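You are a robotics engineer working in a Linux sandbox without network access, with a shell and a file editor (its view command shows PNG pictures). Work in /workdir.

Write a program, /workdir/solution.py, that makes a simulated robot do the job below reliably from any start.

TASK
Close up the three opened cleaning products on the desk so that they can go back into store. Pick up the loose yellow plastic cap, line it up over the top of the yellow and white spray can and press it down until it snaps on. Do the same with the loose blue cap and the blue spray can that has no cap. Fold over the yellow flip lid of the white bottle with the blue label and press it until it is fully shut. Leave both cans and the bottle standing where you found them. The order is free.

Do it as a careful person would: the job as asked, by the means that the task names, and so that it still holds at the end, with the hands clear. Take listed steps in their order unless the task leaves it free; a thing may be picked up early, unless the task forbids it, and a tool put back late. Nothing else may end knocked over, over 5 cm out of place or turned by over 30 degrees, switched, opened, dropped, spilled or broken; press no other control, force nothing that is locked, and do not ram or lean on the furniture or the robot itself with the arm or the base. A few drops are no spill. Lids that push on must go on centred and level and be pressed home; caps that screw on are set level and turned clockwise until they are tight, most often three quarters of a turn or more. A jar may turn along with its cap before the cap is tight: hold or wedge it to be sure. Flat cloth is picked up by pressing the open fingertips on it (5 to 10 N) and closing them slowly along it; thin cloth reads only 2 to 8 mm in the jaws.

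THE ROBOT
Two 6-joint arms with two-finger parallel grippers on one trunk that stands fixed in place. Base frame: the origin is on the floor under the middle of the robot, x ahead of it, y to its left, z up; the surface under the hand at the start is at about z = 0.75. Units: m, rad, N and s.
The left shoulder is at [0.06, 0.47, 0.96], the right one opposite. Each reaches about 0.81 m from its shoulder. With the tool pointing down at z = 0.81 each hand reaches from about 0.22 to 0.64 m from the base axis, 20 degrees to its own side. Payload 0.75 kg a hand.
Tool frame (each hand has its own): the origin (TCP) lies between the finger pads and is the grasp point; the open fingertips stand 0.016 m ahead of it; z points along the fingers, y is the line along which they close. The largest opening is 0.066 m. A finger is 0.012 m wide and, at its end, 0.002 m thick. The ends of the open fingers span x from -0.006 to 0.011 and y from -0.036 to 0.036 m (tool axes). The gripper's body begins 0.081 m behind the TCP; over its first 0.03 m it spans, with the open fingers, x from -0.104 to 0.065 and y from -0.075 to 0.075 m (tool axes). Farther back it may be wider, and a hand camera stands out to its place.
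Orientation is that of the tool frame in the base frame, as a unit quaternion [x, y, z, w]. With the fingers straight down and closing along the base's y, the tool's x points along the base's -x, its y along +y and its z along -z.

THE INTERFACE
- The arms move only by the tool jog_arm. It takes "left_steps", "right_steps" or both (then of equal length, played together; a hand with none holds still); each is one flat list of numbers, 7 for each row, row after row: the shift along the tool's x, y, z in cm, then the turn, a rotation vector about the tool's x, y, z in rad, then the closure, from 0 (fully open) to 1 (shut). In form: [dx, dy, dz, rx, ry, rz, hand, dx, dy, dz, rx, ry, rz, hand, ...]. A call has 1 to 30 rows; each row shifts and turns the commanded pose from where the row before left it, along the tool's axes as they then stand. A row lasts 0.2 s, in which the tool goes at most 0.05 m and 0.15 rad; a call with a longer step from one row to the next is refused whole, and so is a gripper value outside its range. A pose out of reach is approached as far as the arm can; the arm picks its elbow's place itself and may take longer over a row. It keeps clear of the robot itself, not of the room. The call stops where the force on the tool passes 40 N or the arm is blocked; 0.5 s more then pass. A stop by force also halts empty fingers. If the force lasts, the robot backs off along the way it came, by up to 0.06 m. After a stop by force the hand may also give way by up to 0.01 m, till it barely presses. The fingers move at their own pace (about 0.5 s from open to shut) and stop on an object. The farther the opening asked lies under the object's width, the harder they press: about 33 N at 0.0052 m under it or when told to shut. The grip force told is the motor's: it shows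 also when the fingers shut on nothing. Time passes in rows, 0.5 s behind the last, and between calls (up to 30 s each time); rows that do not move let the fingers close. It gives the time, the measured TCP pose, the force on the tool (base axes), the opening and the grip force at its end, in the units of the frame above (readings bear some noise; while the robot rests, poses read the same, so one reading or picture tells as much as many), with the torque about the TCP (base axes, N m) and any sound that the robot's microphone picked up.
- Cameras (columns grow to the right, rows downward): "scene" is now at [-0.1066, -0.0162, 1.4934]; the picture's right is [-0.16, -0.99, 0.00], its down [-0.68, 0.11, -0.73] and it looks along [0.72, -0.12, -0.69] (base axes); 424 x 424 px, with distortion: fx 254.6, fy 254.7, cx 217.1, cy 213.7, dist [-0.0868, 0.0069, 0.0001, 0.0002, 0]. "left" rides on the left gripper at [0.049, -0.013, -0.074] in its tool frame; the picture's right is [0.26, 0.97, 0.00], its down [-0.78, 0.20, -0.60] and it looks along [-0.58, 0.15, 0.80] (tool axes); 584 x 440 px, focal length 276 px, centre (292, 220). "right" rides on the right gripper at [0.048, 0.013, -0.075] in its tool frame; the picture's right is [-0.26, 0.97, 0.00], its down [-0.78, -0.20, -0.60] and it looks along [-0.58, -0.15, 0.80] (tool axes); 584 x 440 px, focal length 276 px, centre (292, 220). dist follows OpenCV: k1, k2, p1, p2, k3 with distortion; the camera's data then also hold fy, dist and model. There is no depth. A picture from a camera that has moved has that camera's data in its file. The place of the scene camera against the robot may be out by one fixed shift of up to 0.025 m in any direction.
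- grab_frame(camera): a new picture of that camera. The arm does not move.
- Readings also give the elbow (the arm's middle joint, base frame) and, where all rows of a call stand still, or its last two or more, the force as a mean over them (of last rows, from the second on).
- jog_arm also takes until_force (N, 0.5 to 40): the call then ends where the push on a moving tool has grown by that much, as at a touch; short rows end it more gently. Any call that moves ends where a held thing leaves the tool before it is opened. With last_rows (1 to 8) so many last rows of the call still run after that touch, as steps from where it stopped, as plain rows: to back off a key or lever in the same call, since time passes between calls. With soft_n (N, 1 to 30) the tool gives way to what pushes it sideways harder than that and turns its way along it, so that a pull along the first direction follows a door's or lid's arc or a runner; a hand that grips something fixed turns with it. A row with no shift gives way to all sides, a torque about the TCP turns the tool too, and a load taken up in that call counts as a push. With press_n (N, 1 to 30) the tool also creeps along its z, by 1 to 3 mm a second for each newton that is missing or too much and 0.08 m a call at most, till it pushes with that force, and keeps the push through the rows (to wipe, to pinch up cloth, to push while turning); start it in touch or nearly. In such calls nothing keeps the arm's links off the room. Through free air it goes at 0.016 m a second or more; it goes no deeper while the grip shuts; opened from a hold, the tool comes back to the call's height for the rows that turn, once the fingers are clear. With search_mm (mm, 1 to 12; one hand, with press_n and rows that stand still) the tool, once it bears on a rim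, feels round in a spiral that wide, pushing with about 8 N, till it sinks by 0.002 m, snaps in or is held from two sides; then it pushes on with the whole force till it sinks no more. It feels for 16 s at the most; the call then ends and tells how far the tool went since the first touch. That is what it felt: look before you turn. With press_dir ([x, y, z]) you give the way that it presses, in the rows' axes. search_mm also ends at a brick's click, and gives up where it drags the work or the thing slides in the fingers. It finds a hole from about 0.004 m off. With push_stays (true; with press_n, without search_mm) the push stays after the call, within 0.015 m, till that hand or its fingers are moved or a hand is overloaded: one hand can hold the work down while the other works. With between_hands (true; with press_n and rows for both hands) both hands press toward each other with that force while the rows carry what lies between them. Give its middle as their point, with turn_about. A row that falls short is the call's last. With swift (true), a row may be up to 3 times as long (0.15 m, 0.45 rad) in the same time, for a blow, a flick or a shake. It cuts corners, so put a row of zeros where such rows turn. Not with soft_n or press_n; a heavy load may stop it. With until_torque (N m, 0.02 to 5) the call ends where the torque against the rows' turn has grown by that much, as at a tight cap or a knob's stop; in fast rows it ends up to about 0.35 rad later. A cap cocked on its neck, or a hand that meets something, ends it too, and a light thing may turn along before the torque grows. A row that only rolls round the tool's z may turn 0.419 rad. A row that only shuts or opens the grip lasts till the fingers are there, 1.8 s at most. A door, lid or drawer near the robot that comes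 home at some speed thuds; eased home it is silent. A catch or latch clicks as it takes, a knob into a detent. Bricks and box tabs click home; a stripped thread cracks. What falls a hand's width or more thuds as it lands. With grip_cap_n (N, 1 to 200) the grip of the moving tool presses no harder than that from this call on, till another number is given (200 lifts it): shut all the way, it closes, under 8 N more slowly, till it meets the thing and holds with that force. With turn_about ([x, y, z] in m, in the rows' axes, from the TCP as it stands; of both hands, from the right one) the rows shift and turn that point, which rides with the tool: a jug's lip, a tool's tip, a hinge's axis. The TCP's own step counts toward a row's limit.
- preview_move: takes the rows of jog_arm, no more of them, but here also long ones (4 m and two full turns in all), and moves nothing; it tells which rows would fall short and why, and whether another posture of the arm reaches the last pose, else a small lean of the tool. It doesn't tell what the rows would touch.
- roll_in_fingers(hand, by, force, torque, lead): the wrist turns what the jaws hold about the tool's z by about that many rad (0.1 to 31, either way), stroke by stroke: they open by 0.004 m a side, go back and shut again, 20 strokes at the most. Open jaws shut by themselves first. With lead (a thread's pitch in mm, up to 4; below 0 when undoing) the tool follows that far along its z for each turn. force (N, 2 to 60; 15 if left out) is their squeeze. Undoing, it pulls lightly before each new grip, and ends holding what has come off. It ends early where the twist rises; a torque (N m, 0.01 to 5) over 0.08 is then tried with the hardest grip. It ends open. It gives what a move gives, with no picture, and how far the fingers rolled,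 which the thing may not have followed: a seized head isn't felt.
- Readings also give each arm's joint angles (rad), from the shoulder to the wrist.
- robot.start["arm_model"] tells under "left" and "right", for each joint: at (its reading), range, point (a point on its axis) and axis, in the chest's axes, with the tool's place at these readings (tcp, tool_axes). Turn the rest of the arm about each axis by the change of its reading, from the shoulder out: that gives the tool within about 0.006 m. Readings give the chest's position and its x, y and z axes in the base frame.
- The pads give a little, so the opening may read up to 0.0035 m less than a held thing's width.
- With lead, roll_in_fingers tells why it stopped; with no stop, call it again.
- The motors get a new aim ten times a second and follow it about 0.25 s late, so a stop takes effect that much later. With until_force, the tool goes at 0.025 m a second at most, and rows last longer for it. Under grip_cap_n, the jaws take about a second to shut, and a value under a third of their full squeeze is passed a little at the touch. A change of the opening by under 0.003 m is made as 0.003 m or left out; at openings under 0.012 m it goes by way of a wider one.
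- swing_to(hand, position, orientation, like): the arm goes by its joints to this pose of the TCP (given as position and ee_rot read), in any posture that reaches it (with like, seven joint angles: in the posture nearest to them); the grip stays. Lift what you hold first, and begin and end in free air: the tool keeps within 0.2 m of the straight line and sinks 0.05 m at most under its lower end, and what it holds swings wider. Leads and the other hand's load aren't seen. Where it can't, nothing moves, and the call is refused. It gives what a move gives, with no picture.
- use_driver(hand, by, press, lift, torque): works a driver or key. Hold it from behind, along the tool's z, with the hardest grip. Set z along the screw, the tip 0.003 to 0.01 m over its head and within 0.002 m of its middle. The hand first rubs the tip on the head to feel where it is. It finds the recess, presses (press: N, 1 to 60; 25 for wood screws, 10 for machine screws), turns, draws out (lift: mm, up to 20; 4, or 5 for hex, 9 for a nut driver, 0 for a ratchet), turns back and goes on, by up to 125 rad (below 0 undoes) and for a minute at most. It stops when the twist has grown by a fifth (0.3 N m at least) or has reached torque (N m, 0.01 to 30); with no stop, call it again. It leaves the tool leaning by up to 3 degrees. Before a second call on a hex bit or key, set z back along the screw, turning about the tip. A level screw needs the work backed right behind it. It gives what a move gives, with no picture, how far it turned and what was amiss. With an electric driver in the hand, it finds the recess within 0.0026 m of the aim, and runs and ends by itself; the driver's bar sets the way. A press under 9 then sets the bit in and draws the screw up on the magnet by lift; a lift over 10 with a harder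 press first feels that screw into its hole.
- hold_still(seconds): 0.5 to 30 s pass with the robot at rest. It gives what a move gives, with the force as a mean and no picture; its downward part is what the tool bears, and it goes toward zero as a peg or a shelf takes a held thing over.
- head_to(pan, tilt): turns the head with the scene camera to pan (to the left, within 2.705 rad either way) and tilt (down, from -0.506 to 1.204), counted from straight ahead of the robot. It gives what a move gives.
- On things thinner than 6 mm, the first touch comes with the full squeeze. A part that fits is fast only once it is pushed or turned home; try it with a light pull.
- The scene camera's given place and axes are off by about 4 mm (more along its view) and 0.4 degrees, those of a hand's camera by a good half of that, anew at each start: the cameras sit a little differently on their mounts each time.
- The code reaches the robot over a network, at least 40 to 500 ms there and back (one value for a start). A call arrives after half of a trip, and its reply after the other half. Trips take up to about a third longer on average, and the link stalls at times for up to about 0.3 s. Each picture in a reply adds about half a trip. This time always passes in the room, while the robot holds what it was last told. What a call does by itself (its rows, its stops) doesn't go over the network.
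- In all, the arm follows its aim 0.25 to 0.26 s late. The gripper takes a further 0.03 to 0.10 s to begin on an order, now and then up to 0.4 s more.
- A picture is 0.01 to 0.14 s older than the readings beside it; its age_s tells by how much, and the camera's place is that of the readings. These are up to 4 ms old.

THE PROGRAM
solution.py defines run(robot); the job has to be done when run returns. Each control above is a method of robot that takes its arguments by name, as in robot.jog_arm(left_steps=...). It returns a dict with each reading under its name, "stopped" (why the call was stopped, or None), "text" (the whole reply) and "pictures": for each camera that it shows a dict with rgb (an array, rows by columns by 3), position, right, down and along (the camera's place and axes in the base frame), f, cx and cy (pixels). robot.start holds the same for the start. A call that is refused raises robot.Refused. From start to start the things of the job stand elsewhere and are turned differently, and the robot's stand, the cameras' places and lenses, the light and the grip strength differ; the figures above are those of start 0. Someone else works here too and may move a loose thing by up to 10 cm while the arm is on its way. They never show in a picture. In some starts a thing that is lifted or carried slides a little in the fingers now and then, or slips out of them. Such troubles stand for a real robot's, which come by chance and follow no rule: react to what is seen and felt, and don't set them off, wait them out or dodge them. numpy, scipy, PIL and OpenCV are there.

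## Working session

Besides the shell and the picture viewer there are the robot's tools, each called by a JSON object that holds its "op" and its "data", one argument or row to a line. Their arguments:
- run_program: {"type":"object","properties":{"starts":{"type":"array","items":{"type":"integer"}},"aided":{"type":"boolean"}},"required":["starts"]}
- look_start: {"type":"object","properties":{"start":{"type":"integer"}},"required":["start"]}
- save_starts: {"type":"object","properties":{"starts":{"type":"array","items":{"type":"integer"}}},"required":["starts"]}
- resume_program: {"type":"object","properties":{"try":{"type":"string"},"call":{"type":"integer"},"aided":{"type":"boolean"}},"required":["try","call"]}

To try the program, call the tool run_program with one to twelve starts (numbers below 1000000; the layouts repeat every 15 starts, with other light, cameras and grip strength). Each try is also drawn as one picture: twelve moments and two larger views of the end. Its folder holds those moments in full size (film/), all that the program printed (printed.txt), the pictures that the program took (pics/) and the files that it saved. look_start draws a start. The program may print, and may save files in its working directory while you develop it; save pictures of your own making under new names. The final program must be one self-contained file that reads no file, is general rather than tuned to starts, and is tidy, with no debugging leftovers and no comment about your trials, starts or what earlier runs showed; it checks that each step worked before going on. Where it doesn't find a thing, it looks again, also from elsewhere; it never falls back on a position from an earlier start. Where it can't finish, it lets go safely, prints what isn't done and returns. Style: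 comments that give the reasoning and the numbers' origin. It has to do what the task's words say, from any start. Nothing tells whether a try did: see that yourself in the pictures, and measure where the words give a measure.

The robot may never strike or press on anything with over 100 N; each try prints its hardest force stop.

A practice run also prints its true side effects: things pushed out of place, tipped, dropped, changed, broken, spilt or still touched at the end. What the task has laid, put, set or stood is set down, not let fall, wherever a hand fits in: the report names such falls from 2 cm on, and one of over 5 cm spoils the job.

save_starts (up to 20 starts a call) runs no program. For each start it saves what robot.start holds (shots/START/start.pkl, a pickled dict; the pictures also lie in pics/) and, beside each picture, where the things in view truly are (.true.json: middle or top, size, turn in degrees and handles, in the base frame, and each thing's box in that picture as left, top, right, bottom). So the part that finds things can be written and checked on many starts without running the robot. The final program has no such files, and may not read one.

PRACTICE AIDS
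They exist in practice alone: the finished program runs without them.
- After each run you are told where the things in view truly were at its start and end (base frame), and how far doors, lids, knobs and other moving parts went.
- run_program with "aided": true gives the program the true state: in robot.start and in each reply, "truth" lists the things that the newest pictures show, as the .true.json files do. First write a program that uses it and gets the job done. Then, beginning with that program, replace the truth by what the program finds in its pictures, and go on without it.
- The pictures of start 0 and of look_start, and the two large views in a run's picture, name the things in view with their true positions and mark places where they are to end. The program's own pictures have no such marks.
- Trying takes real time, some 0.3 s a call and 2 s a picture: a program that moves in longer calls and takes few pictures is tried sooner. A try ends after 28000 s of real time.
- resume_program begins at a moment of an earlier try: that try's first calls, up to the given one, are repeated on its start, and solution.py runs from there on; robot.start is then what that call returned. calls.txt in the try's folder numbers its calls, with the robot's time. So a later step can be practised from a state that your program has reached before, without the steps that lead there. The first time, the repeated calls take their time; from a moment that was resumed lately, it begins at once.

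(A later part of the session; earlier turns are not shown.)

```bash
cd /workdir; cat dev/faults.txt; wc -l src/*.py; cat src/f_job.py
```

```text
{43:[('seat',False,1,'exec',"topple(job,N['yellow cap'],1.3,1); topple(job,N['blue cap'],1.3,2)")],
 45:[('seat',False,1,'exec',"topple(job,N['yellow cap'],-1.3,3); topple(job,N['blue cap'],1.9,4)")],
 47:[('seat',False,1,'exec',"topple(job,N['yellow cap'],1.9,5); topple(job,N['blue cap'],-1.3,6)")],
 38:[('yellow cap',True,3,'drop',0,0.1)]}
  119 src/a_head.py
  109 src/b_shape.py
  105 src/c_picture.py
  395 src/d_world.py
  192 src/e_arm.py
  548 src/f_job.py
 1468 total

# ----------------------------------------------------------------------------------- the job

GRIP_HEIGHT = 0.025   # of the TCP over a cap's rim: a deep hold, the fingertips 7 mm off the desk
HOVER = CAN_HEIGHT + 0.018   # height of a carried cap's rim as it passes over the spray button
LINE_UP = CAP_SEAT + 0.015   # there the rim still has 8 mm of play round the can's dome
FINGERTIP = np.array([0.008, 0.033, 0.016])   # the lowest corner of an open, leaning finger
RUN_UP = 0.45         # the finger starts this far behind the lid: 13 mm at its edge
YAWS = np.radians(np.arange(-180, 180, 7.5))
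LEANS = np.radians(np.arange(0, 55, 5))
LEAN_RANGE = -0.7, 1.05   # further, the hand's body meets the desk before a held cap does
BEST_LEAN = 0.26      # the camera sees the work well and its housing stays clear of the desk
ATTEMPTS = 7


def debug(*args): #DEV
    pass #DEV


def yaw_of(pose):
    return np.arctan2(-pose[0, 1], pose[1, 1])


def lean_of(pose):
    return np.arctan2(-pose[2, 0], -pose[2, 2])


def lean_cost(lean):
    """Beyond 30 degrees, what lies under the hand goes out of its camera's view."""
    return 3 * abs(lean - BEST_LEAN) + (max(lean - 0.5, 0) / 0.15) ** 2


def push_point(angle):
    """Where a fingertip holds the lid at this angle, from the hinge in the bottle's axes.

    A lid that is short of upright is pushed on its top, 29 mm from the hinge.  One that leans back
    bears on the finger's pad with its edge.  There the finger rises faster than the edge does:
    friction then helps to turn the lid, whereas it could jam it and tip the bottle otherwise."""
    if angle < np.pi / 2:
        return about(Y, angle)[:3, :3] @ [-0.029, 0, LID.top]
    edge = about(Y, angle)[:3, :3] @ [-2 * LID.radius, 0, LID.top]
    return np.array([edge[0], 0, max(0.029 - 0.028 * (angle - np.pi / 2), 0.015)])


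class Job:
    def __init__(self, robot):
        self.robot = robot
        self.world = World(robot.start)
        self.arms = {side: Arm(robot, self.world, side) for side in ("left", "right")}
        self.gauged = set()    # the hands whose camera has been checked against its fingers
        self.snapped = {}      # the caps that were heard to snap on, each with its arm and yaw
        self.homes = []        # where caps have stood: the only spots known to be free of clutter
        self.surveys = 0

    def spot(self, thing):
        return place(self.world.pose(thing))

    def middle(self, cap):
        return apply(self.world.pose(cap), [GRIP_HEIGHT * Z])[0]

    def held(self, arm):
        return [cap for cap in self.world.caps.values() if cap.holder == arm.side]

    def check_hold(self, arm):
        for cap in self.held(arm):
            if arm.width < 1.6 * cap.shape.radius:
                cap.holder, cap.tumbled = None, True
                raise Snag(f"the {cap.name} has slipped from the fingers")

    def park(self, arm):
        """High up beside its own shoulder: clear of the desk, the other arm and the head's view."""
        outward = np.sign(arm.chain.shoulder[1])
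        point = arm.chain.shoulder + [0.22, 0.05 * outward, 0.17]
        if length(place(arm.pose) - point) > 0.05:
            arm.travel(hand_pose(point, 0.2 * outward, lean_of(arm.pose) if self.held(arm) else 0.2))

    def make_way(self, arm):
        for other in self.arms.values():
            if other is not arm:
                self.park(other)

    # Looking.

    def picture(self, camera):
        return Picture(camera, self.robot.grab_frame(camera=camera)["pictures"][camera])

    def look(self, arm, *wanted):
        """Take a picture with the hand's camera; tells whether it shows all the wanted things."""
        self.check_hold(arm)
        wanted = (*self.held(arm), *wanted)
        picture = self.picture(arm.side)
        if arm.side not in self.gauged and arm.closure == OPEN and self.world.gauge(picture):
            self.gauged.add(arm.side)
            debug("gauged", arm.side, self.world.belief.mean[self.world.slots[arm.side + " mount"]] * 1000) #DEV
        seen = self.world.observe(picture, wanted)
        debug("look", self, arm, wanted) #DEV
        return all(thing in seen for thing in wanted)

    def viewpoints(self, arm, point, yaw, lean=BEST_LEAN, height=CRUISE):
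        """Up to three poses at a height over the desk from which the camera sees a point."""
        # Lines of sight in the tool frame: between the open fingers, or past a held cap.
        sights = [(-0.25, 0.55, 1), (-0.25, -0.55, 1)] if self.held(arm) else [(-0.45, 0, 1)]
        poses = []
        for turn in (0, 0.7, -0.7, 1.4, -1.4, 2.2, -2.2):
            for sight in sights:
                pose = hand_pose((self.world.desk + height) * Z, yaw + turn, lean)
                camera, ray = place(pose @ self.world.mounts[arm.side]), pose[:3, :3] @ sight
                pose = arm.drawn_in(shifted(pose, point - camera - ray * (point - camera)[2] / ray[2]))
                # Further back stands the robot's mast.
                if arm.leeway(pose) > 0.05 and place(pose)[0] > 0.1:
                    poses.append(pose)
        return poses[:3]

    def inspect(self, arm, things, level, *view):
        """Look at things, from further sides if need be, aiming at a level over the first one's
        foot.  If they do not show, the last one counts as lost."""
        for pose in self.viewpoints(arm, self.spot(things[0]) + level * Z, *view):
            arm.travel(pose)
            if self.look(arm, *things):
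                return
        things[-1].holder = None
        raise Snag(f"the {things[-1].name} is not where it should be")

    def search(self, camera, *needed):
        """Look for all that is lost; tells whether the needed things are found."""
        picture = self.picture(camera)
        self.world.observe(picture)
        self.world.discover(picture)
        debug("survey", self, camera) #DEV
        return all(thing.holder for thing in needed)

    def survey(self, *needed):
        """Find what is needed and not yet found: with the head, and failing that with the hands."""
        def with_head():
            for arm in self.arms.values():
                self.park(arm)
            for pan, tilt in ((0, 0.85), (0.4, 1.0), (-0.4, 1.0)):
                self.robot.head_to(pan=pan, tilt=tilt)
                if self.search("scene", *needed):
                    return True

        def with_hands():
            for arm in self.arms.values():
                self.make_way(arm)
                # Looking back, a hand also sees the strip that the deck hides from the head.
                for x, y, yaw in ((0.24, 0.1, np.pi), (0.24, 0.35, np.pi), (0.48, 0.25, 0)):
                    point = [x, y * np.sign(arm.chain.shoulder[1]), self.world.desk]
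                    for pose in self.viewpoints(arm, point, yaw)[:1]:
                        arm.travel(pose)
                        if self.search(arm.side, *needed):
                            return True

        if all(thing.holder for thing in needed):
            return
        # What has misled the head may do so again, so every third search starts with the hands.
        self.surveys += 1
        if not any(way() for way in [with_head, with_hands][::-1 if self.surveys % 3 == 0 else 1]):
            raise Snag("cannot find the " + " or the ".join(t.name for t in needed if not t.holder))
        self.homes += [self.middle(cap) for cap in self.world.caps.values() if cap.holder == "desk"]

    def examine(self, cap):
        """See how a fallen cap lies.  Only from close by do its two ends look different."""
        views = []
        for arm, lean, rise in product(self.arms.values(), (0, 0.3, 0.6), (0.06, 0.12, 0.2)):
            poses = hand_pose(self.middle(cap) + rise * Z, YAWS, lean)
            costs = self.cost(arm, poses, [cap]) + lean_cost(lean) + (rise / 0.03) ** 2
            views.append((costs.min(), arm, poses[costs.argmin()]))
        cost, arm, pose = min(views, key=lambda view: view[0])
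        cap.holder = None
        if cost < np.inf:
            self.make_way(arm)
            arm.travel(pose)
            self.search(arm.side)
        if not cap.holder:
            raise Snag(f"cannot make out how the {cap.name} lies")
        cap.tumbled = False

    # Planning.

    def room(self, poses, spared):
        """Distance from the hand in each pose to the desk, the deck and the things not spared."""
        points = apply(poses, HAND)
        x, z = points[..., 0], points[..., 2]
        # The desk's height is well known, so it takes a fifth of the margin that the rest does.
        gaps = [5 * (z - self.world.desk), np.maximum(x - DECK_EDGE, z - DECK_TOP)]
        for thing in self.world.things:
            if thing.holder and thing not in spared and thing.holder not in self.arms:
                for centre, radius, top in self.world.columns(thing):
                    gaps.append(np.maximum(length(points[..., :2] - centre) - radius, z - top))
        return np.min(gaps, axis=0).min(axis=-1)

    def cost(self, arm, poses, spared):
        """How awkward each pose is for working in; infinite if it cannot be had from above."""
        headroom = self.world.desk + CRUISE - place(poses)[:, 2:]
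        column = np.array([shifted(poses, np.minimum(rise, headroom) * Z)
                           for rise in (0, 0.06, 0.13, 0.2, 0.28)])
        # The lowest 0.06 m are for lining up, so there the way has to be dead straight.
        leeway = np.minimum(arm.leeway(column[:2]).min(axis=0),
                            arm.leeway(arm.drawn_in(column)).min(axis=0) + 0.2)
        room = self.room(arm.drawn_in(column), spared).min(axis=0)
        roll = abs(arm.joints_for(poses)[:, 5])
        cost = (np.maximum(0.035 - room, 0) / 0.008) ** 2 + (np.maximum(0.5 - leeway, 0) / 0.2) ** 2
        # The boxes that stand for the hand are a few millimetres too big.
        return np.where((room > -0.002) & (leeway > 0.05), cost + 0.1 * roll, np.inf)

    def plan_carry(self, cap, start, goal, can=None):
        """For taking a cap from a pose to a point: the arm, the hand's yaw and lean for taking it
        and its yaw at the goal.  None if neither arm can."""
        tilt, axis = tilt_of(start), start[:3, 2]
        # A tilted cap is taken across its axis and righted by a change of the hand's lean.
        sides = [(np.arctan2(sense * axis[1], sense * axis[0])[None], sense) for sense in (1, -1)]
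        if tilt < 0.15:
            ways = [(YAWS, lean, lean) for lean in LEANS]
        elif tilt < 1:
            ways = [(yaws, lean - sense * tilt, lean) for yaws, sense in sides for lean in LEANS]
        else:
            # Turned by 70 degrees or more and let go, it settles on its next side by itself.
            ways = [(YAWS if tilt > 2.5 else yaws, end - sense * turn, end)
                    for (yaws, sense), end in zip(sides, LEAN_RANGE[::-1]) for turn in (1.2, 1.4, 1.6)]
        plans = []
        for arm, (yaws, first, last) in product(self.arms.values(), ways):
            take = self.cost(arm, hand_pose(apply(start, [GRIP_HEIGHT * Z]), yaws, first), [cap, cap.holder])
            give = self.cost(arm, hand_pose(goal + GRIP_HEIGHT * Z, YAWS, last), [cap, can])
            plans.append((take.min() + give.min() + lean_cost(last),
                          arm, yaws[take.argmin()], first, YAWS[give.argmin()]))
        cost, *plan = min(plans, key=lambda plan: plan[0])
        debug("plan", (cost, *plan)) #DEV
        return plan if cost < np.inf else None

    def carrying(self, arm, cap, point, yaw):
        """The hand's pose that holds the cap level, or as nearly as it can, standing on the point."""
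        in_hand = inverse(arm.pose) @ self.world.pose(cap)
        # The cap's axis in the tool frame tells by how much to lean and to roll.
        axis = in_hand[:3, 2]
        lean = np.arctan2(-axis[0], -axis[2])
        pose = hand_pose(NIL, yaw, lean)
        pose = (frame(np.cross(pose[..., :3, :3] @ axis, Z)) @ pose
                @ about(Y, lean - np.clip(lean, *LEAN_RANGE)))
        hull = apply(pose @ in_hand, cap.shape.hull)
        return shifted(pose, point - hull.mean(axis=-2) * (X + Y) - hull.min(axis=-2) * Z)

    def carrying_yaw(self, arm, cap, point, spared):
        """The best yaw for bringing the held cap to a point; None if there is none."""
        costs = self.cost(arm, self.carrying(arm, cap, point, YAWS), spared)
        return YAWS[costs.argmin()] if costs.min() < np.inf else None

    def free_spots(self, cap):
        """Places for standing a cap, nearest first; last, one that both arms reach."""
        spots = sorted(self.homes, key=lambda spot: length(spot - self.spot(cap)))
        others = [self.spot(thing) for thing in self.world.things
                  if thing.holder == "desk" and thing is not cap]
        return [spot * (X + Y) + self.world.desk * Z for spot in [*spots, 0.28 * X]
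                if all(length((spot - other)[:2]) > 0.07 for other in others)]

    # The caps.

    def pick(self, arm, cap, yaw, lean):
        def grasp(rise=0):
            return hand_pose(self.middle(cap) + rise * Z, yaw, lean)

        def check_plan():
            if (length(self.spot(cap) - planned) > 0.03
                    or np.isinf(self.cost(arm, grasp()[None], [cap, cap.holder]))):
                raise Snag(f"the {cap.name} is not where the plan had it")

        def check_sight():
            if not self.look(arm, cap):
                raise Snag(f"the {cap.name} is no longer before the fingers")
            check_plan()

        planned = self.spot(cap)
        self.inspect(arm, [cap], 0.03, yaw)
        check_plan()
        # Here the fingertips are 10 mm above the cap, which has come into view again.
        arm.travel(grasp(0.052))
        check_sight()
        arm.settle(grasp(0.052), 0.002)
        arm.slide(grasp(), step=0.015)
        check_sight()
        if length(place(grasp()) - place(arm.pose)) > 0.015:
            raise Snag(f"the {cap.name} is not between the fingers")
        arm.settle(grasp())
        debug("grasp", self, arm, grasp()) #DEV
        arm.grip(SHUT)
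        self.world.put(cap, arm.side, 0, [0.002] * 3 + [0.03] * 3 + [0],
                       inverse(arm.pose) @ self.world.pose(cap))
        self.check_hold(arm)

    def lift(self, arm):
        arm.slide(shifted(arm.pose, 0.04 * Z), step=0.01)
        self.look(arm)

    def release(self, arm, cap, holder, *state):
        arm.grip(OPEN)
        self.world.put(cap, holder, *state)
        arm.slide(shifted(arm.pose, 0.06 * Z), step=0.012)

    def set_down(self, arm, cap, spots):
        """Stand the held cap on the first of the spots that the arm can get at."""
        for spot in spots:
            yaw = self.carrying_yaw(arm, cap, spot, [cap])
            if yaw is not None:
                self.make_way(arm)
                arm.travel(self.carrying(arm, cap, spot + 0.04 * Z, yaw))
                self.look(arm)
                arm.slide(self.carrying(arm, cap, spot + 0.004 * Z, yaw), step=0.008)
                arm.settle(self.carrying(arm, cap, spot + 0.001 * Z, yaw), 0.002)
                cap.tumbled = tilt_of(self.world.pose(cap)) > 0.15
                stands = [*self.middle(cap)[:2], 0, 0, 0, 0, 0], [0.004, 0.004, 0, 0, 0, 0, 0]
                return self.release(arm, cap, "desk", *stands)
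        raise Snag(f"there is nowhere to put the {cap.name}")

    def fetch(self, cap, can):
        """Take hold of the cap with an arm that also reaches the can.  A cap that has fallen over,
        or has got out of that arm's reach, is first stood where that arm can take it."""
        start, seat = self.world.pose(cap), self.spot(can) + CAP_SEAT * Z
        plan = tilt_of(start) < 1 and self.plan_carry(cap, start, seat, can)
        if plan:
            arm, yaw, lean, yaw_at_can = plan
            self.make_way(arm)
            if cap.holder is not can:
                self.inspect(arm, [can], 0.12, yaw_at_can)
            return self.pick(arm, cap, yaw, lean)
        for spot in self.free_spots(cap):
            plan = self.plan_carry(cap, start, spot)
            if plan and self.plan_carry(cap, frame(shift=spot), seat, can):
                arm, yaw, lean, _ = plan
                self.make_way(arm)
                self.pick(arm, cap, yaw, lean)
                self.lift(arm)
                self.set_down(arm, cap, [spot])
                raise Snag(f"the {cap.name} first had to be stood up within reach")
        cap.holder, cap.tumbled = None, tilt_of(start) > 1
        raise Snag(f"no arm can carry the {cap.name} to its can")

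    def bring_over(self, arm, cap, can):
        """Carry the cap to just above the can's spray button."""
        def choose_yaw():
            yaw = self.carrying_yaw(arm, cap, self.spot(can) + CAP_SEAT * Z, [cap, can])
            # A cap that has slid till the TCP is at its top hangs on the last 16 mm of the pads.
            if (yaw is None or place(arm.pose)[2] - self.spot(cap)[2] > cap.shape.top
                    or not -0.15 < lean_of(self.carrying(arm, cap, NIL, 0)) < 1):
                self.set_down(arm, cap, self.free_spots(cap))
                raise Snag(f"the {cap.name} needs a new grip")
            return yaw

        self.lift(arm)
        # The cap hides what lies straight ahead, so the can is first looked at from the side.
        self.inspect(arm, [can], 0.12, choose_yaw(), lean_of(self.carrying(arm, cap, NIL, 0)))
        yaw = choose_yaw()
        # Drawn back along the fingers, the hand sees the can's shoulder under the cap's rim.
        low = self.carrying(arm, cap, self.spot(can) + LINE_UP * Z, yaw)
        back = low @ frame(shift=(HOVER - LINE_UP) / low[2, 2] * Z)
        expected = self.spot(can)
        arm.travel(back)
        arm.settle(back, 0.003)
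        if not self.look(arm, can) or length(self.spot(can) - expected) > 0.02:
            raise Snag(f"the {can.name} does not show under its cap")
        above = self.carrying(arm, cap, self.spot(can) + HOVER * Z, yaw)
        arm.slide(above, step=0.012)
        arm.settle(above, 0.002)

    def press_home(self, arm, cap, can):
        """Line the cap up over the can, level, and press until it snaps on."""
        def over(height):
            return self.carrying(arm, cap, self.spot(can) + height * Z, yaw)

        yaw = yaw_of(arm.pose)
        for _ in range(3):
            arm.slide(over(LINE_UP), step=0.008)
            for _ in range(4):
                arm.settle(over(LINE_UP))
                # Little of the can may show here; then what was seen on the way has to do.
                self.look(arm, can)
                miss = length((self.spot(cap) - self.spot(can))[:2])
                if miss > 0.015:
                    raise Snag(f"the {cap.name} cannot be lined up with its can")
                if miss < 0.002:
                    break
            arm.settle(over(LINE_UP))
            if arm.press(over(CAP_SEAT), "snap", 0.03):
                self.snapped[cap] = arm, yaw
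                break
            if (self.spot(cap) - self.spot(can))[2] < CAP_SEAT - 0.008:
                raise Snag(f"the {cap.name} does not bear on its can")
        self.release(arm, cap, can, *(World.SEATED if cap in self.snapped else World.PERCHED))

    def close_can(self, colour):
        cap, can = self.world.caps[colour], self.world.cans[colour]
        self.survey(can, cap)
        if cap.tumbled and cap.holder == "desk":
            self.examine(cap)
        if cap.holder is not can or cap not in self.snapped:
            self.snapped.pop(cap, None)
            lined_up = cap.holder is can and tilt_of(self.world.pose(cap)) < 0.15
            if cap.holder not in self.arms:
                self.fetch(cap, can)
            arm = self.arms[cap.holder]
            self.make_way(arm)
            if not lined_up:
                self.bring_over(arm, cap, can)
            self.press_home(arm, cap, can)
        if cap not in self.snapped:
            raise Snag(f"the {cap.name} has not snapped on")

        # The snap is the last millimetre, too little for a picture; that shows whether the cap has
        # stayed on, level and down.
        arm, yaw = self.snapped[cap]
        self.make_way(arm)
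        self.inspect(arm, [can, cap], 0.15, yaw, 0.55, 0.29)
        debug("seat", self, cap in self.snapped, True, self.world.belief.mean[cap.slot]) #DEV
        if (self.spot(cap) - self.spot(can))[2] > CAP_SEAT + 0.004 or tilt_of(self.world.pose(cap)) > 0.08:
            del self.snapped[cap]
            raise Snag(f"the {cap.name} does not sit right")

    # The flip lid.

    def lid_angle(self):
        return self.world.belief.mean[self.world.bottle.slot][6]

    def expect_lid(self, angle, sigma):
        self.world.belief = self.world.belief.restarted(self.world.bottle.slot.stop - 1, angle, sigma)

    def touching(self, angle, yaw, lean):
        """The open hand, astride the bottle, with the tip of its rear finger on the lid."""
        bottle, hand = self.world.pose(self.world.bottle), hand_pose(NIL, yaw, lean)
        rear = np.sign(hand[..., :3, 1] @ bottle[:3, 0])[..., None]
        tip = apply(bottle, [HINGE + push_point(angle)])[0]
        return shifted(hand, tip) @ frame(shift=-FINGERTIP * (X + rear * Y + Z))

    def plan_lid(self):
        """The arm, the hand's lean and its yaw for folding the lid over."""
        bottle, plans = self.world.bottle, []
        skews = np.radians([0, -10, 10, -20, 20] * 2)
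        yaws = yaw_of(self.world.pose(bottle)) + np.repeat([-np.pi / 2, np.pi / 2], 5) + skews
        for arm in self.arms.values():
            for lean in LEANS:
                costs = sum(self.cost(arm, self.touching(angle, yaws, lean), [bottle])
                            for angle in (self.lid_angle() + RUN_UP, 0))
                costs += (skews / 0.2) ** 2 + lean_cost(lean)
                plans.append((costs.min(), arm, lean, yaws[costs.argmin()]))
        cost, *plan = min(plans, key=lambda plan: plan[0])
        debug("plan", (cost, *plan)) #DEV
        if np.isinf(cost):
            bottle.holder = None
            raise Snag("no arm can get behind the lid")
        return plan

    def fold_lid(self, arm, yaw, lean):
        """Push the lid over with one finger and press it till it clicks; tells whether it did."""
        def sweep(first, last):
            arm.slide(*[self.touching(angle, yaw, lean) for angle in np.linspace(first, last, 9)], step=0.008)

        bottle, start = self.world.bottle, self.lid_angle() + RUN_UP
        arm.slide(self.touching(start, yaw, lean), step=0.012)
        arm.settle(self.touching(start, yaw, lean), 0.002)
        debug("lid", self, arm) #DEV
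        if start > 1.4 + RUN_UP:
            # Up to here a lid that jams tilts the bottle by 5 degrees; it falls at about 13.
            stood = self.spot(bottle)
            sweep(start, 1.3)
            self.expect_lid(1.3, 0.3)
            seen = self.look(arm, bottle)
            debug("lid", self, arm) #DEV
            if not seen or self.lid_angle() > 1.6 or length(self.spot(bottle) - stood) > 0.008:
                arm.slide(shifted(arm.pose, 0.012 * (self.world.pose(bottle)[:3, 0] + Z)), step=0.008)
                raise Snag("the lid does not follow the finger")
            start = 1.3
        sweep(start, 0.35)
        arm.settle(self.touching(0.35, yaw, lean), 0.002)
        debug("lid", self, arm) #DEV
        clicked = arm.press(self.touching(0, yaw, lean), "click", 0.015)
        self.expect_lid(0, 0.05 if clicked else 0.3)
        arm.slide(shifted(arm.pose, 0.05 * Z), step=0.012)
        return clicked

    def shut_lid(self):
        bottle = self.world.bottle
        self.survey(bottle)
        arm, lean, yaw = self.plan_lid()
        self.make_way(arm)
        planned = self.world.pose(bottle)
        self.inspect(arm, [bottle], 0.2, yaw, lean)
        for _ in range(2):
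            change = inverse(planned) @ self.world.pose(bottle)
            if length(place(change)) > 0.05 or length(turn_of(change)) > 0.25:
                raise Snag("the bottle is not where the plan had it")
            # Close looks, from where the fingertips are still well above an upright lid.
            above = self.touching(self.lid_angle() + RUN_UP, yaw, lean)
            above[2, 3] = self.world.desk + 0.285
            arm.travel(above @ frame(shift=-0.02 * Z))
            expected = self.spot(bottle)
            if not self.look(arm, bottle):
                raise Snag("the bottle is out of sight")
        if length(self.spot(bottle) - expected) > 0.006:
            raise Snag("the bottle is not where it was a moment ago")
        clicked = self.fold_lid(arm, yaw, lean)
        self.inspect(arm, [bottle], 0.2, yaw, 0.55, 0.28)
        debug("seat", self, clicked, True, self.world.belief.mean[bottle.slot]) #DEV
        # A lid that rests on its catch stands 8 degrees open.
        if self.lid_angle() > (0.08 if clicked else 0.03):
            raise Snag("the lid is not quite shut")

    # Carrying on after trouble.

    def attempt(self, step, attempts=ATTEMPTS):
        """Do a step, starting it anew after each snag; tells whether it got done."""
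        for _ in range(attempts):
            try:
                self.take_stock()
                step()
                return True
            except Snag as snag:
                print("Trying again:", snag)
        return False

    def take_stock(self):
        """Let a fallen cap come to rest, and open a hand that has lost it."""
        reply = self.robot.hold_still(seconds=1.5)
        for arm in self.arms.values():
            arm.note(reply)
            for cap in self.held(arm):
                if arm.width < 1.6 * cap.shape.radius:
                    cap.holder, cap.tumbled = None, True
            if arm.closure == SHUT and not self.held(arm):
                arm.grip(OPEN)

    def let_go(self):
        for arm in self.arms.values():
            for cap in self.held(arm):
                self.set_down(arm, cap, self.free_spots(cap))

    def withdraw(self):
        for arm in self.arms.values():
            self.park(arm)


def run(robot):
    job = Job(robot)
    # The lid comes first: standing open, it is in the hand's way over the desk.
    steps = {"the bottle's flip lid is not shut": job.shut_lid,
             "the yellow cap is not on its can": lambda: job.close_can(YELLOW),
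             "the blue cap is not on its can": lambda: job.close_can(BLUE)}
    for failure, step in steps.items():
        if not job.attempt(step):
            print("Not done:", failure)
            job.attempt(job.let_go, 3)
    job.attempt(job.withdraw, 3)
```

```bash
cd /workdir; cat src/a_head.py src/e_arm.py
```

```text
"""Shut the bottle's flip lid and snap the two loose caps onto their spray cans.

The arms' readings are off by some millimetres and degrees, more than a cap forgives.  So the
program fits the known outlines of the things to every picture and keeps one Kalman filter over
the things' places, the offsets of the joints and the mounts of the cameras.  All moves are
planned in that corrected frame and closed on the joint readings.

Units are m, rad, N and px.  A pose is a 4 x 4 matrix; most functions take whole stacks of them.
"""
from collections import namedtuple
from itertools import product

import cv2
import numpy as np
from scipy.spatial.transform import Rotation

X, Y, Z = np.eye(3)
NIL = np.zeros(3)


# ---------------------------------------------------------------------------------- geometry

def frame(turn=NIL, shift=NIL):
    """Pose from a rotation vector and a shift."""
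    turn, shift = np.broadcast_arrays(turn, shift)
    pose = np.zeros(turn.shape[:-1] + (4, 4))
    matrices = Rotation.from_rotvec(np.array(turn, float).reshape(-1, 3)).as_matrix()
    pose[..., :3, :3] = matrices.reshape(turn.shape + (3,))
    pose[..., :3, 3], pose[..., 3, 3] = shift, 1
    return pose


def about(axis, angle, shift=NIL):
    return frame(np.multiply.outer(angle, axis), shift)


def shifted(pose, shift):
    return frame(shift=shift) @ pose


def place(pose):
    return pose[..., :3, 3]


def apply(pose, points):
    return points @ np.swapaxes(pose[..., :3, :3], -1, -2) + pose[..., None, :3, 3]


def inverse(pose):
    return np.linalg.inv(pose)


def turn_of(pose):
    return Rotation.from_matrix(pose[..., :3, :3]).as_rotvec()


def length(vectors):
    return np.linalg.norm(vectors, axis=-1)


def tilt_of(pose):
    return np.arccos(np.clip(pose[2, 2], -1, 1))


def read_pose(reply, side):
    return frame(Rotation.from_quat(reply[side + "_ee_rot"]).as_rotvec(), reply[side + "_position"])


def hand_pose(point, yaw, lean):
    """Fingers down at a point, the camera looking towards yaw, the fingers swung ahead by lean."""
    return about(Z, yaw, point) @ about(Y, np.pi - np.asarray(lean))


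class Chain:
    """Kinematics of one arm: swivel, shoulder, elbow and a roll-pitch-roll wrist."""

    MOVING = [0, 1, 3, 4, 5, 6]   # the third of the seven listed joints is fixed

    def __init__(self, model, chest):
        points = np.array(model["point"]) + chest
        self.sense = np.sign(model["axis"][0][2])
        self.shoulder = points[1]
        upper = points[3] - points[1]
        self.links = length([upper, points[5] - points[3], model["tcp"] + chest - points[5]])
        # The elbow is cranked: the line to it stands at an angle to the shoulder's reading.
        upper = about(Z, -self.sense * model["at"][0])[:3, :3] @ upper
        self.crank = np.arctan2(upper[0], upper[2]) - model["at"][1]
        self.low, self.high = np.array(model["range"])[self.MOVING].T
        # Keep off the stretched elbow and the straight wrist, where the arm loses a direction.
        self.low[2], self.low[4] = self.crank + 0.35, 0.3

    def elbow(self, q):
        return (about(Z, self.sense * q[..., 0], self.shoulder) @ about(Y, q[..., 1] + self.crank)
                @ about(Y, q[..., 2] - self.crank, self.links[0] * Z))

    def tool(self, q):
        return (self.elbow(q) @ about(Z, self.sense * q[..., 3], self.links[1] * Z)
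                @ about(Y, q[..., 4]) @ about(Z, self.sense * q[..., 5], NIL)
                @ frame(shift=self.links[2] * Z))

    def joints(self, pose):
        """Joint angles with the elbow up; a pose too far away comes out with a straight elbow."""
        upper, fore, hand = self.links
        wrist = place(pose) - hand * pose[..., :3, 2] - self.shoulder
        swivel = np.arctan2(wrist[..., 1], wrist[..., 0])
        cos = np.clip((length(wrist) ** 2 - upper ** 2 - fore ** 2) / (2 * upper * fore), -1, 1)
        bend = np.arccos(cos)
        lift = (np.arctan2(length(wrist[..., :2]), wrist[..., 2])
                - np.arctan2(fore * np.sin(bend), upper + fore * cos))
        rest = about(Y, -lift - bend) @ about(Z, -swivel) @ pose
        return np.stack([self.sense * swivel, lift - self.crank, bend + self.crank,
                         self.sense * np.arctan2(rest[..., 1, 2], rest[..., 0, 2]),
                         np.arccos(np.clip(rest[..., 2, 2], -1, 1)),
                         self.sense * np.arctan2(rest[..., 2, 1], -rest[..., 2, 0])], axis=-1)

    def leeway(self, q):
        """Angle by which the tightest joint stays inside its range."""
        return np.minimum(q - self.low, self.high - q).min(axis=-1)


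# ------------------------------------------------------------------------------------ motion

class Snag(Exception):
    """A step did not work out; the job looks at how things stand and tries again."""


def box_points(low, high):
    axes = [np.linspace(a, b, int((b - a) / 0.015) + 2) for a, b in zip(low, high)]
    return np.stack(np.meshgrid(*axes), axis=-1).reshape(-1, 3)


def hand_points():
    """Points that fill the open hand, in the tool frame (its data sheet, and pictures of it)."""
    finger = [box_points((x0, 0.033, z), (x1, y1, z))
              for z, x0, x1, y1 in ((0.016, -0.006, 0.011, 0.036), (-0.005, -0.012, 0.014, 0.046),
                                    (-0.028, -0.022, 0.020, 0.054), (-0.05, -0.033, 0.026, 0.06),
                                    (-0.065, -0.03, 0.026, 0.06))]
    half = np.vstack(finger + [
        box_points((-0.036, 0, -0.102), (0.026, 0.076, -0.078)),    # rail
        box_points((-0.118, 0, -0.142), (-0.036, 0.022, -0.098)),   # block ahead of it
        box_points((0.026, 0, -0.098), (0.065, 0.032, -0.074)),     # camera
        box_points((-0.045, 0.03, -0.24), (0.045, 0.04, -0.11))])   # wrist
    return np.vstack([half, half * [1, -1, 1]])


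HAND = hand_points()
DECK_EDGE, DECK_TOP = 0.18, 0.83   # the robot's own deck overhangs the desk up to here
CRUISE = 0.32    # TCP height over the desk at which a held cap clears 0.26 m tall things
OPEN, SHUT = 0.0, 1.0


class Arm:
    """Moves one arm to poses in the corrected frame."""

    # Friction leaves each joint behind its aim by about this angle, whichever way it last went.
    FRICTION = np.array([0.003, 0.014, 0.008, 0.003, 0.003, 0.003])
    # Smaller errors are left alone.  The wrist's joints stick, then jump by some 0.01 rad.
    PLAY = np.array([0.001, 0.001, 0.001, 0.009, 0.009, 0.012])

    def __init__(self, robot, world, side):
        self.robot, self.world, self.side, self.chain = robot, world, side, world.chains[side]
        self.reply = robot.start
        self.aim = read_pose(robot.start, side)   # rows count from the commanded pose
        self.way = np.zeros(6)
        self.closure = OPEN
        self.heard = ""

    @property
    def pose(self):
        return self.world.tool(self.side, self.world.belief.mean)

    @property
    def offsets(self):
        return self.world.belief.mean[self.world.slots[self.side]]

    @property
    def width(self):
        return self.reply[self.side + "_grip_width"]

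    @property
    def lead(self):
        """By how much the joints' aim lies off them beyond friction: the effect of the load."""
        return (self.chain.joints(self.aim) - self.world.readings[self.side]
                - self.way * self.FRICTION)

    def joints_for(self, pose):
        return self.chain.joints(pose) - self.offsets

    def leeway(self, pose):
        return self.chain.leeway(self.joints_for(pose))

    def drawn_in(self, pose):
        """The pose, shifted level towards the shoulder if it lies out of reach."""
        upper, fore, hand = self.chain.links
        wrist = place(pose) - hand * pose[..., :3, 2] - self.chain.shoulder
        limit = np.sqrt(np.maximum((0.98 * (upper + fore)) ** 2 - wrist[..., 2:] ** 2, 0.01))
        return shifted(pose, wrist * (X + Y) * np.minimum(limit / length(wrist[..., None, :2]) - 1, 0))

    def note(self, reply):
        self.reply = reply
        self.heard += str(reply.get("heard", ""))
        self.world.readings[self.side] = self.chain.joints(read_pose(reply, self.side))

    def send(self, aims):
        """Command these poses, a row each (more where the robot's limit of a row asks for it)."""
        rows, reached, last = [], [], self.aim
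        for aim in aims:
            step = inverse(last) @ aim
            count = int(max(length(place(step)) / 0.048, length(turn_of(step)) / 0.145)) + 1
            turn = turn_of(step) / count
            for k in range(count):
                rows.append([*100 * place(step) / count @ frame(k * turn)[:3, :3], *turn, self.closure])
                reached.append(last @ frame((k + 1) * turn, (k + 1) * place(step) / count))
            last = aim
        for first in range(0, len(rows), 30):
            try:
                reply = self.robot.jog_arm(**{self.side + "_steps": np.ravel(rows[first:first + 30]).tolist()})
            except self.robot.Refused as refusal:
                raise Snag(f"the {self.side} arm refused a move: {refusal}") from refusal
            self.note(reply)
            self.aim = reached[first:first + 30][-1]
            trouble = reply["stopped"] or next((key for key in reply if "out of reach" in key), None)
            if trouble:
                self.aim, self.way = read_pose(reply, self.side), np.zeros(6)
                raise Snag(f"the {self.side} arm stopped: {trouble}")

    def follow(self, path, lead=None):
        """Go through these joint angles, each joint aimed ahead by its friction."""
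        lead = self.lead if lead is None else lead
        at, aims = self.world.readings[self.side].copy(), []
        for k, q in enumerate(path):
            moves = (abs(q - at) > self.PLAY) | (np.sign(q - at) == self.way)
            self.way[moves], at[moves] = np.sign(q - at)[moves], q[moves]
            aims.append(self.chain.tool(at + lead + self.way * self.FRICTION))
        self.send(aims)

    def slide(self, *poses, step=0.03):
        """Go along straight lines through the poses."""
        path, start = [], self.pose
        for pose in poses:
            turn, shift = turn_of(pose @ inverse(start)), place(pose) - place(start)
            count = int(max(length(shift) / step, length(turn) / 0.1)) + 1
            for share in np.arange(1, count + 1) / count:
                between = frame(share * turn) @ start
                between[:3, 3] = place(start) + share * shift
                path.append(self.joints_for(self.drawn_in(between)))
            start = pose
        if self.chain.leeway(np.array(path)).min() < -0.1:
            raise Snag(f"the {self.side} arm cannot go that way")
        self.follow(path)

    def overhead(self, pose):
        return shifted(pose, max(self.world.desk + CRUISE - place(pose)[2], 0) * Z)

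    def travel(self, pose):
        """Up to cruising height, across by the joints and straight down to the pose."""
        if min(place(self.pose)[2], place(pose)[2]) > self.world.desk + 0.265 and length(
                place(self.pose) - place(pose)) < 0.2 and length(turn_of(pose @ inverse(self.pose))) < 0.7:
            return self.slide(pose)
        if place(self.pose)[2] < self.world.desk + CRUISE - 0.02:
            self.slide(self.overhead(self.pose))
        start, end = self.world.readings[self.side], self.joints_for(self.drawn_in(self.overhead(pose)))
        count = int(abs(end - start).max() / 0.08) + 1
        # Eased at both ends, so that a held cap is not shaken.
        shares = 0.5 - 0.5 * np.cos(np.pi * np.arange(1, count + 1) / count)
        self.follow(start + shares[:, None] * (end - start))
        if place(pose)[2] < self.world.desk + CRUISE - 0.005:
            self.slide(pose)

    def nudge(self, pose):
        """One small correction.  The first three joints make up for a wrist that is left alone."""
        now = self.world.readings[self.side]
        change = self.joints_for(pose) - now
        change[3:] *= abs(change[3:]) > self.PLAY[3:]
        spots = place(self.chain.tool(now + self.offsets + change + 1e-4 * np.eye(4, 6, -1)))
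        change[:3] += np.linalg.solve((spots[1:] - spots[0]).T / 1e-4, place(pose) - spots[0])
        self.follow([now + change])

    def settle(self, pose, tolerance=0.001):
        """Correct until the TCP is within the tolerance across, twice that in height."""
        for _ in range(6):
            error = place(pose) - place(self.pose)
            if (length(error * [1, 1, 0.5]) < tolerance
                    and length(turn_of(pose @ inverse(self.pose))) < 20 * tolerance):
                return
            self.nudge(pose)

    def grip(self, closure):
        self.closure = closure
        self.send([self.aim] * 3)

    def press(self, target, sound, depth):
        """Push straight down in small steps until the sound is heard, then ease off.  The soft
        joints make 1 to 3 N of each millimetre that the aim lies beyond the hand; the hand would
        drift sideways under that load, so each step also steers back over the target.  It gives
        up at `depth` beyond, or at 30 N, the most that a push fit asks for."""
        lead, self.heard = self.lead, ""
        for _ in range(30):
            try:
                self.nudge(shifted(target, (place(self.pose)[2] - 0.003 - place(target)[2]) * Z))
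            except Snag:
                break   # the robot has stopped the push itself, which may have done its work
            now = self.world.readings[self.side]
            beyond = place(self.chain.tool(now) - self.chain.tool(now + self.lead - lead))[2]
            debug("press", self, target, beyond) #DEV
            if (sound in self.heard or beyond > depth or self.reply[self.side + "_force"][2] > 30
                    or place(self.pose)[2] < place(target)[2] - 0.012):
                break
        self.follow([self.world.readings[self.side]], lead)
        return sound in self.heard
```

```bash
cd /workdir; cat src/b_shape.py src/c_picture.py
```

```text
# ------------------------------------------------------------------------------------ shapes

PLAIN, YELLOW, BLUE = 0, 1, -1   # colours, by their sign on the yellow-blue axis


class Round:
    """A convex solid of revolution, given by the corners (radius, height) of its profile.

    Seen from an eye, each face of the profile is in view over some angle to either side of the
    eye's bearing.  The outline runs along a face at that angle and along a rim to the next one.
    `counts` and `colours` go with these stretches (rim, face, rim, ...); `bands` are the edges of
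    painted rings on the first face, as (height, colour, 1 if the colour lies above else -1).
    """

    def __init__(self, profile, counts, colours, bands=()):
        self.profile = np.array(profile)
        self.radius, self.top = self.profile.max(axis=0)
        self.hull = np.vstack([place(about(Z, np.arange(12) * np.pi / 6) @ frame(shift=[r, 0, z]))
                               for r, z in profile])
        # Knots: radius, height, face whose angle applies (0 is the bottom) and share of it.
        knots = [(r, z, i + j, 1) for i, (r, z) in enumerate(profile) for j in (0, 1)]
        runs = [(knots[i], knots[i + 1], n, colours[i], 1) for i, n in enumerate(counts)]
        runs += [((profile[0][0], z, 1, 0), (profile[0][0], z, 1, 0.9), 9, colour, side)
                 for z, colour, side in bands]
        rows = [(*a, *b, (k + 0.5) / n, 1 / n, colour, side, i < len(counts))
                for i, (a, b, n, colour, side) in enumerate(runs) for k in range(n)]
        rows = np.array(rows * 2, float)
        self.start, self.end = rows[:, :4].T, rows[:, 4:8].T
        self.along, self.share, self.colour, self.side, self.outer = rows[:, 8:].T
        self.mirror = np.repeat([1, -1], len(rows) // 2)

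    def outline(self, eye):
        """Short strokes on the outline, as their two ends, running anticlockwise to the eye."""
        r, z = self.profile.T
        distance, height = length(eye[:, :2])[:, None] + 1e-9, eye[:, 2:]
        graze = (r[:-1] + np.diff(r) / np.diff(z) * (height - z[:-1])) / distance
        angles = np.hstack([np.pi * (height < z[0]), np.arccos(np.clip(graze, -1, 1)),
                            np.pi * (height > z[-1])])
        first, last = (angles[:, knot[2].astype(int)] * knot[3] for knot in (self.start, self.end))
        bearing = np.arctan2(eye[:, 1:2], eye[:, :1])
        ends = []
        for half in (-0.5, 0.5):
            t = self.along + half * self.mirror * self.share / STROKE
            r, z = self.start[:2] + t * (self.end[:2] - self.start[:2])
            phi = (bearing + self.mirror * (first + t * (last - first)))
            ends.append(np.stack(np.broadcast_arrays(r * np.cos(phi), r * np.sin(phi), z), -1))
        return ends

    def in_line(self, eye, points):
        """Whether the lines from the eye through the points meet the solid, taken as a cylinder
        1 mm larger all round."""
        rays = points - eye[:, None]
        ends = [(z - eye[:, 2:]) / (rays[..., 2] + 1e-12)
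                for z in (self.profile[0, 1] - 0.001, self.top + 0.001)]
        eye, rays = eye[:, None, :2], rays[..., :2]
        nearest = np.clip(-(eye * rays).sum(-1) / (rays ** 2).sum(-1), *np.sort(ends, axis=0))
        return length(eye + nearest[..., None] * rays) < self.radius + 0.001


class Fingertips:
    """The edges of the two open fingertips that the hand's camera sees, in the tool frame."""

    def __init__(self):
        strokes = []
        for side in (-1, 1):
            corners = np.array(FINGER_EDGE)[::side] * [1, side, 1]
            for a, b in zip(corners, corners[1:]):
                strokes += [(a + t * (b - a), (b - a) / 7) for t in np.linspace(0.15, 0.85, 7)]
        middle, run = np.swapaxes(strokes, 0, 1)
        self.ends = [middle + half * run / STROKE for half in (-0.5, 0.5)]
        self.colour, self.side = np.zeros(len(run)), np.ones(len(run))

    def outline(self, eye):
        return self.ends


STROKE = 10   # a stroke is this many times shorter than the piece of outline it stands for

# Sizes of the products and the fingers, measured from pictures taken all round them.
FINGER_EDGE = [(-0.0089, 0.0352, -0.0048), (-0.0014, 0.0331, 0.0167), (0.0090, 0.0332, 0.0167),
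               (0.0124, 0.0458, -0.0048)]
CAN_PROFILE = [(0.0269, 0.0018), (0.0269, 0.125), (0.0269, 0.1605), (0.0248, 0.166),
               (0.0213, 0.173), (0.0167, 0.1815)]
CAN_HEIGHT = 0.195      # to the top of the spray button
LABEL_TOP = 0.1603
YELLOW_BAND = 0.1534    # lower edge of the yellow ring at the top of that label
CAP_PROFILE = [(0.0274, 0.0), (0.0270, 0.0459), (0.0261, 0.0489), (0.0241, 0.0506)]
CAP_SEAT = 0.164        # height of a snapped-on cap's rim over the can's foot
COLLAR_PROFILE = [(0.0195, 0.1908), (0.0195, 0.2046)]
HINGE = np.array([0.0197, 0.0, 0.207])   # from the bottle's foot, x pointing to the hinge's side
LID_PROFILE = [(0.0196, -0.001), (0.0196, 0.0074)]   # heights over the hinge when it is shut
BOTTLE_PROFILE = [(0.042, 0.0), (0.042, 0.15), (0.02, 0.19)]   # a round hull of the flat body


def can_shape(colour):
    bands = [(LABEL_TOP, colour, -1)] + [(YELLOW_BAND, colour, 1)] * (colour == YELLOW)
    # The top of the side has more strokes: it is all that shows from under a held cap.
    return Round(CAN_PROFILE, [7, 10, 0, 5, 3, 1, 3, 1, 3, 2, 5], [colour] + [PLAIN] * 10, bands)


def cap_shape(colour):
    return Round(CAP_PROFILE, [10, 8, 3, 1, 3, 1, 8], [colour] * 7)


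COLLAR = Round(COLLAR_PROFILE, [8, 3, 8], [YELLOW] * 3)
LID = Round(LID_PROFILE, [8, 2, 8], [YELLOW] * 3)
BOTTLE_BODY = Round(BOTTLE_PROFILE, [6, 2, 4, 2, 4], [PLAIN] * 5)


# ---------------------------------------------------------------------------------- pictures

def sample(image, pixels):
    pixels = pixels.astype(np.float32)
    return cv2.remap(image, pixels[..., 0], pixels[..., 1], cv2.INTER_LINEAR,
                     borderMode=cv2.BORDER_REPLICATE)


class Picture:
    """One camera picture with its lens and the maps that the fitting needs."""

    WAYS = 12   # edge directions told apart in the search

    def __init__(self, camera, data):
        self.camera = camera
        self.pose = frame(shift=data["position"])
        axes = np.column_stack([data["right"], data["down"], data["along"]])
        self.pose[:3, :3] = Rotation.from_matrix(axes).as_matrix()
        self.focal = np.array([data["f"], data.get("fy", data["f"])])
        self.centre = np.array([data["cx"], data["cy"]]) - 0.5   # pixels count from their middles
        self.radial = data.get("dist", [0, 0])[:2]
        self.size = np.array(data["rgb"].shape[1::-1])

        # The brighter part of any view is the white desk: it gives exposure and colour cast.
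        rgb = data["rgb"].astype(np.float32)
        soft = cv2.GaussianBlur(rgb, (0, 0), 1.5)
        bright = soft.mean(axis=2) >= np.percentile(soft.mean(axis=2), 60)
        red, green, blue = cv2.split(rgb / np.maximum(np.median(soft[bright], axis=0), 1))
        light, yellow = (red + green + blue) / 3, (red + green) / 2 - blue
        self.channels = np.dstack([light, yellow])

        # The robot is black; whatever black reaches in from the border may hide something.
        light, yellow = cv2.split(cv2.GaussianBlur(self.channels, (0, 0), 0.8))
        black = ((light < 0.38) & (abs(yellow) < 0.06)).astype(np.uint8)
        black = cv2.morphologyEx(black, cv2.MORPH_OPEN, np.ones((5, 5), np.uint8))
        black[:5] = black[-5:] = black[:, :5] = black[:, -5:] = 1
        labels = cv2.connectedComponents(black)[1]
        self.robot = cv2.dilate((labels == labels[0, 0]).astype(np.uint8), np.ones((3, 3))) > 0

        # How yellow or blue each pixel is: 0.7 and more on the plastic, under 0.3 on wood and card.
        red, green, blue = (cv2.GaussianBlur(plane, (0, 0), 0.8) for plane in (red, green, blue))
        self.tints = {YELLOW: (np.minimum(red, green) - blue) / (light + 0.1),
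                      BLUE: (blue - np.maximum(red, green)) / (light + 0.1)}

        # Edge strength (0 to 1) for each colour and each direction in which that colour ends.
        angles = np.arange(self.WAYS) * 2 * np.pi / self.WAYS
        self.edge_maps = np.zeros((3, self.WAYS) + light.shape, np.float32)
        for colour in (PLAIN, YELLOW, BLUE):
            image = light if colour == PLAIN else np.clip(self.tints[colour], 0.03, 0.7)
            slope = [cv2.Sobel(image, cv2.CV_32F, *axis) / 8 for axis in ((1, 0), (0, 1))]
            steepest = np.hypot(*slope)
            for way, angle in enumerate(angles):
                fall = -slope[0] * float(np.cos(angle)) - slope[1] * float(np.sin(angle))
                fall = abs(fall) if colour == PLAIN else fall
                self.edge_maps[colour, way] = np.clip((3 * fall - 2 * steepest) / 0.06, 0, 1)
        self.spread_maps = {}

    def project(self, points):
        """Pixels of points in the camera's frame; what lies behind it lands far outside."""
        flat = np.clip(points[..., :2] / np.maximum(points[..., 2:], 1e-4), -2, 2)
        r2 = np.minimum((flat ** 2).sum(axis=-1, keepdims=True), 3)
        return flat * (1 + self.radial[0] * r2 + self.radial[1] * r2 ** 2) * self.focal + self.centre

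    def lookup(self, pixels):
        """Row and column indices of pixels, held inside the picture."""
        column, row = np.moveaxis(np.clip(np.rint(pixels), 0, self.size - 1).astype(int), -1, 0)
        return row, column

    def silhouette(self, shape, pose):
        """Mask of a solid, grown by 5 px; the pose is a stack of one, in the camera's frame."""
        points = apply(pose, shape.outline(place(inverse(pose)))[0])[0]
        mask = np.zeros(self.robot.shape, np.uint8)
        if (points[:, 2] > 0.01).any():
            hull = cv2.convexHull(np.rint(self.project(points[points[:, 2] > 0.01])).astype(np.int32))
            cv2.polylines(cv2.fillConvexPoly(mask, hull, 1), [hull], True, 1, 10)
        return mask > 0

    def edge_near(self, pixels, normals, colours, spread):
        """Strength of the best edge of the right colour and direction within `spread` pixels."""
        if spread not in self.spread_maps:
            box = np.ones((2 * spread + 1,) * 2, np.uint8)
            self.spread_maps[spread] = np.array([[cv2.blur(cv2.dilate(one, box), (spread + 1,) * 2)
                                                  for one in maps] for maps in self.edge_maps])
        ways = np.rint(np.arctan2(normals[..., 1], normals[..., 0]) * self.WAYS / (2 * np.pi))
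        return self.spread_maps[spread][(colours.astype(int), ways.astype(int), *self.lookup(pixels))]

    def find_edges(self, pixels, normals, colours, reach):
        """The edge nearest to each pixel along its normal: its place and a weight from 0 to 1."""
        steps = np.arange(-reach - 1.5, reach + 1.6, 0.5)
        line = pixels[:, None] + steps[:, None] * normals[:, None]
        sideways = normals[:, None, ::-1] * [1, -1]
        profile = sum(sample(self.channels, line + k * sideways) for k in (-1, 0, 1)) / 3
        slope, steps = (profile[:, 4:] - profile[:, :-4]) / 2, steps[2:-2]
        strength = np.where(colours[:, None] == PLAIN, length(slope),
                            np.maximum(-colours[:, None] * slope[..., 1], 0))
        before, middle, after = strength[:, :-2], strength[:, 1:-1], strength[:, 2:]
        peaks = middle * ((middle >= before) & (middle > after))
        best = np.arange(len(pixels)), np.argmax(peaks * np.exp(-(steps[1:-1] / reach) ** 2 * 1.5), 1)
        # A parabola through the peak places it between the half-pixel samples.
        bend = np.minimum(before[best] - 2 * middle[best] + after[best], -1e-9)
        offset = steps[1:-1][best[1]] + np.clip((before[best] - after[best]) / bend / 4, -0.25, 0.25)
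        # The grain gives slopes of up to 0.01 a pixel.
        return pixels + offset[:, None] * normals, np.clip((peaks[best] - 0.01) / 0.025, 0, 1)
```

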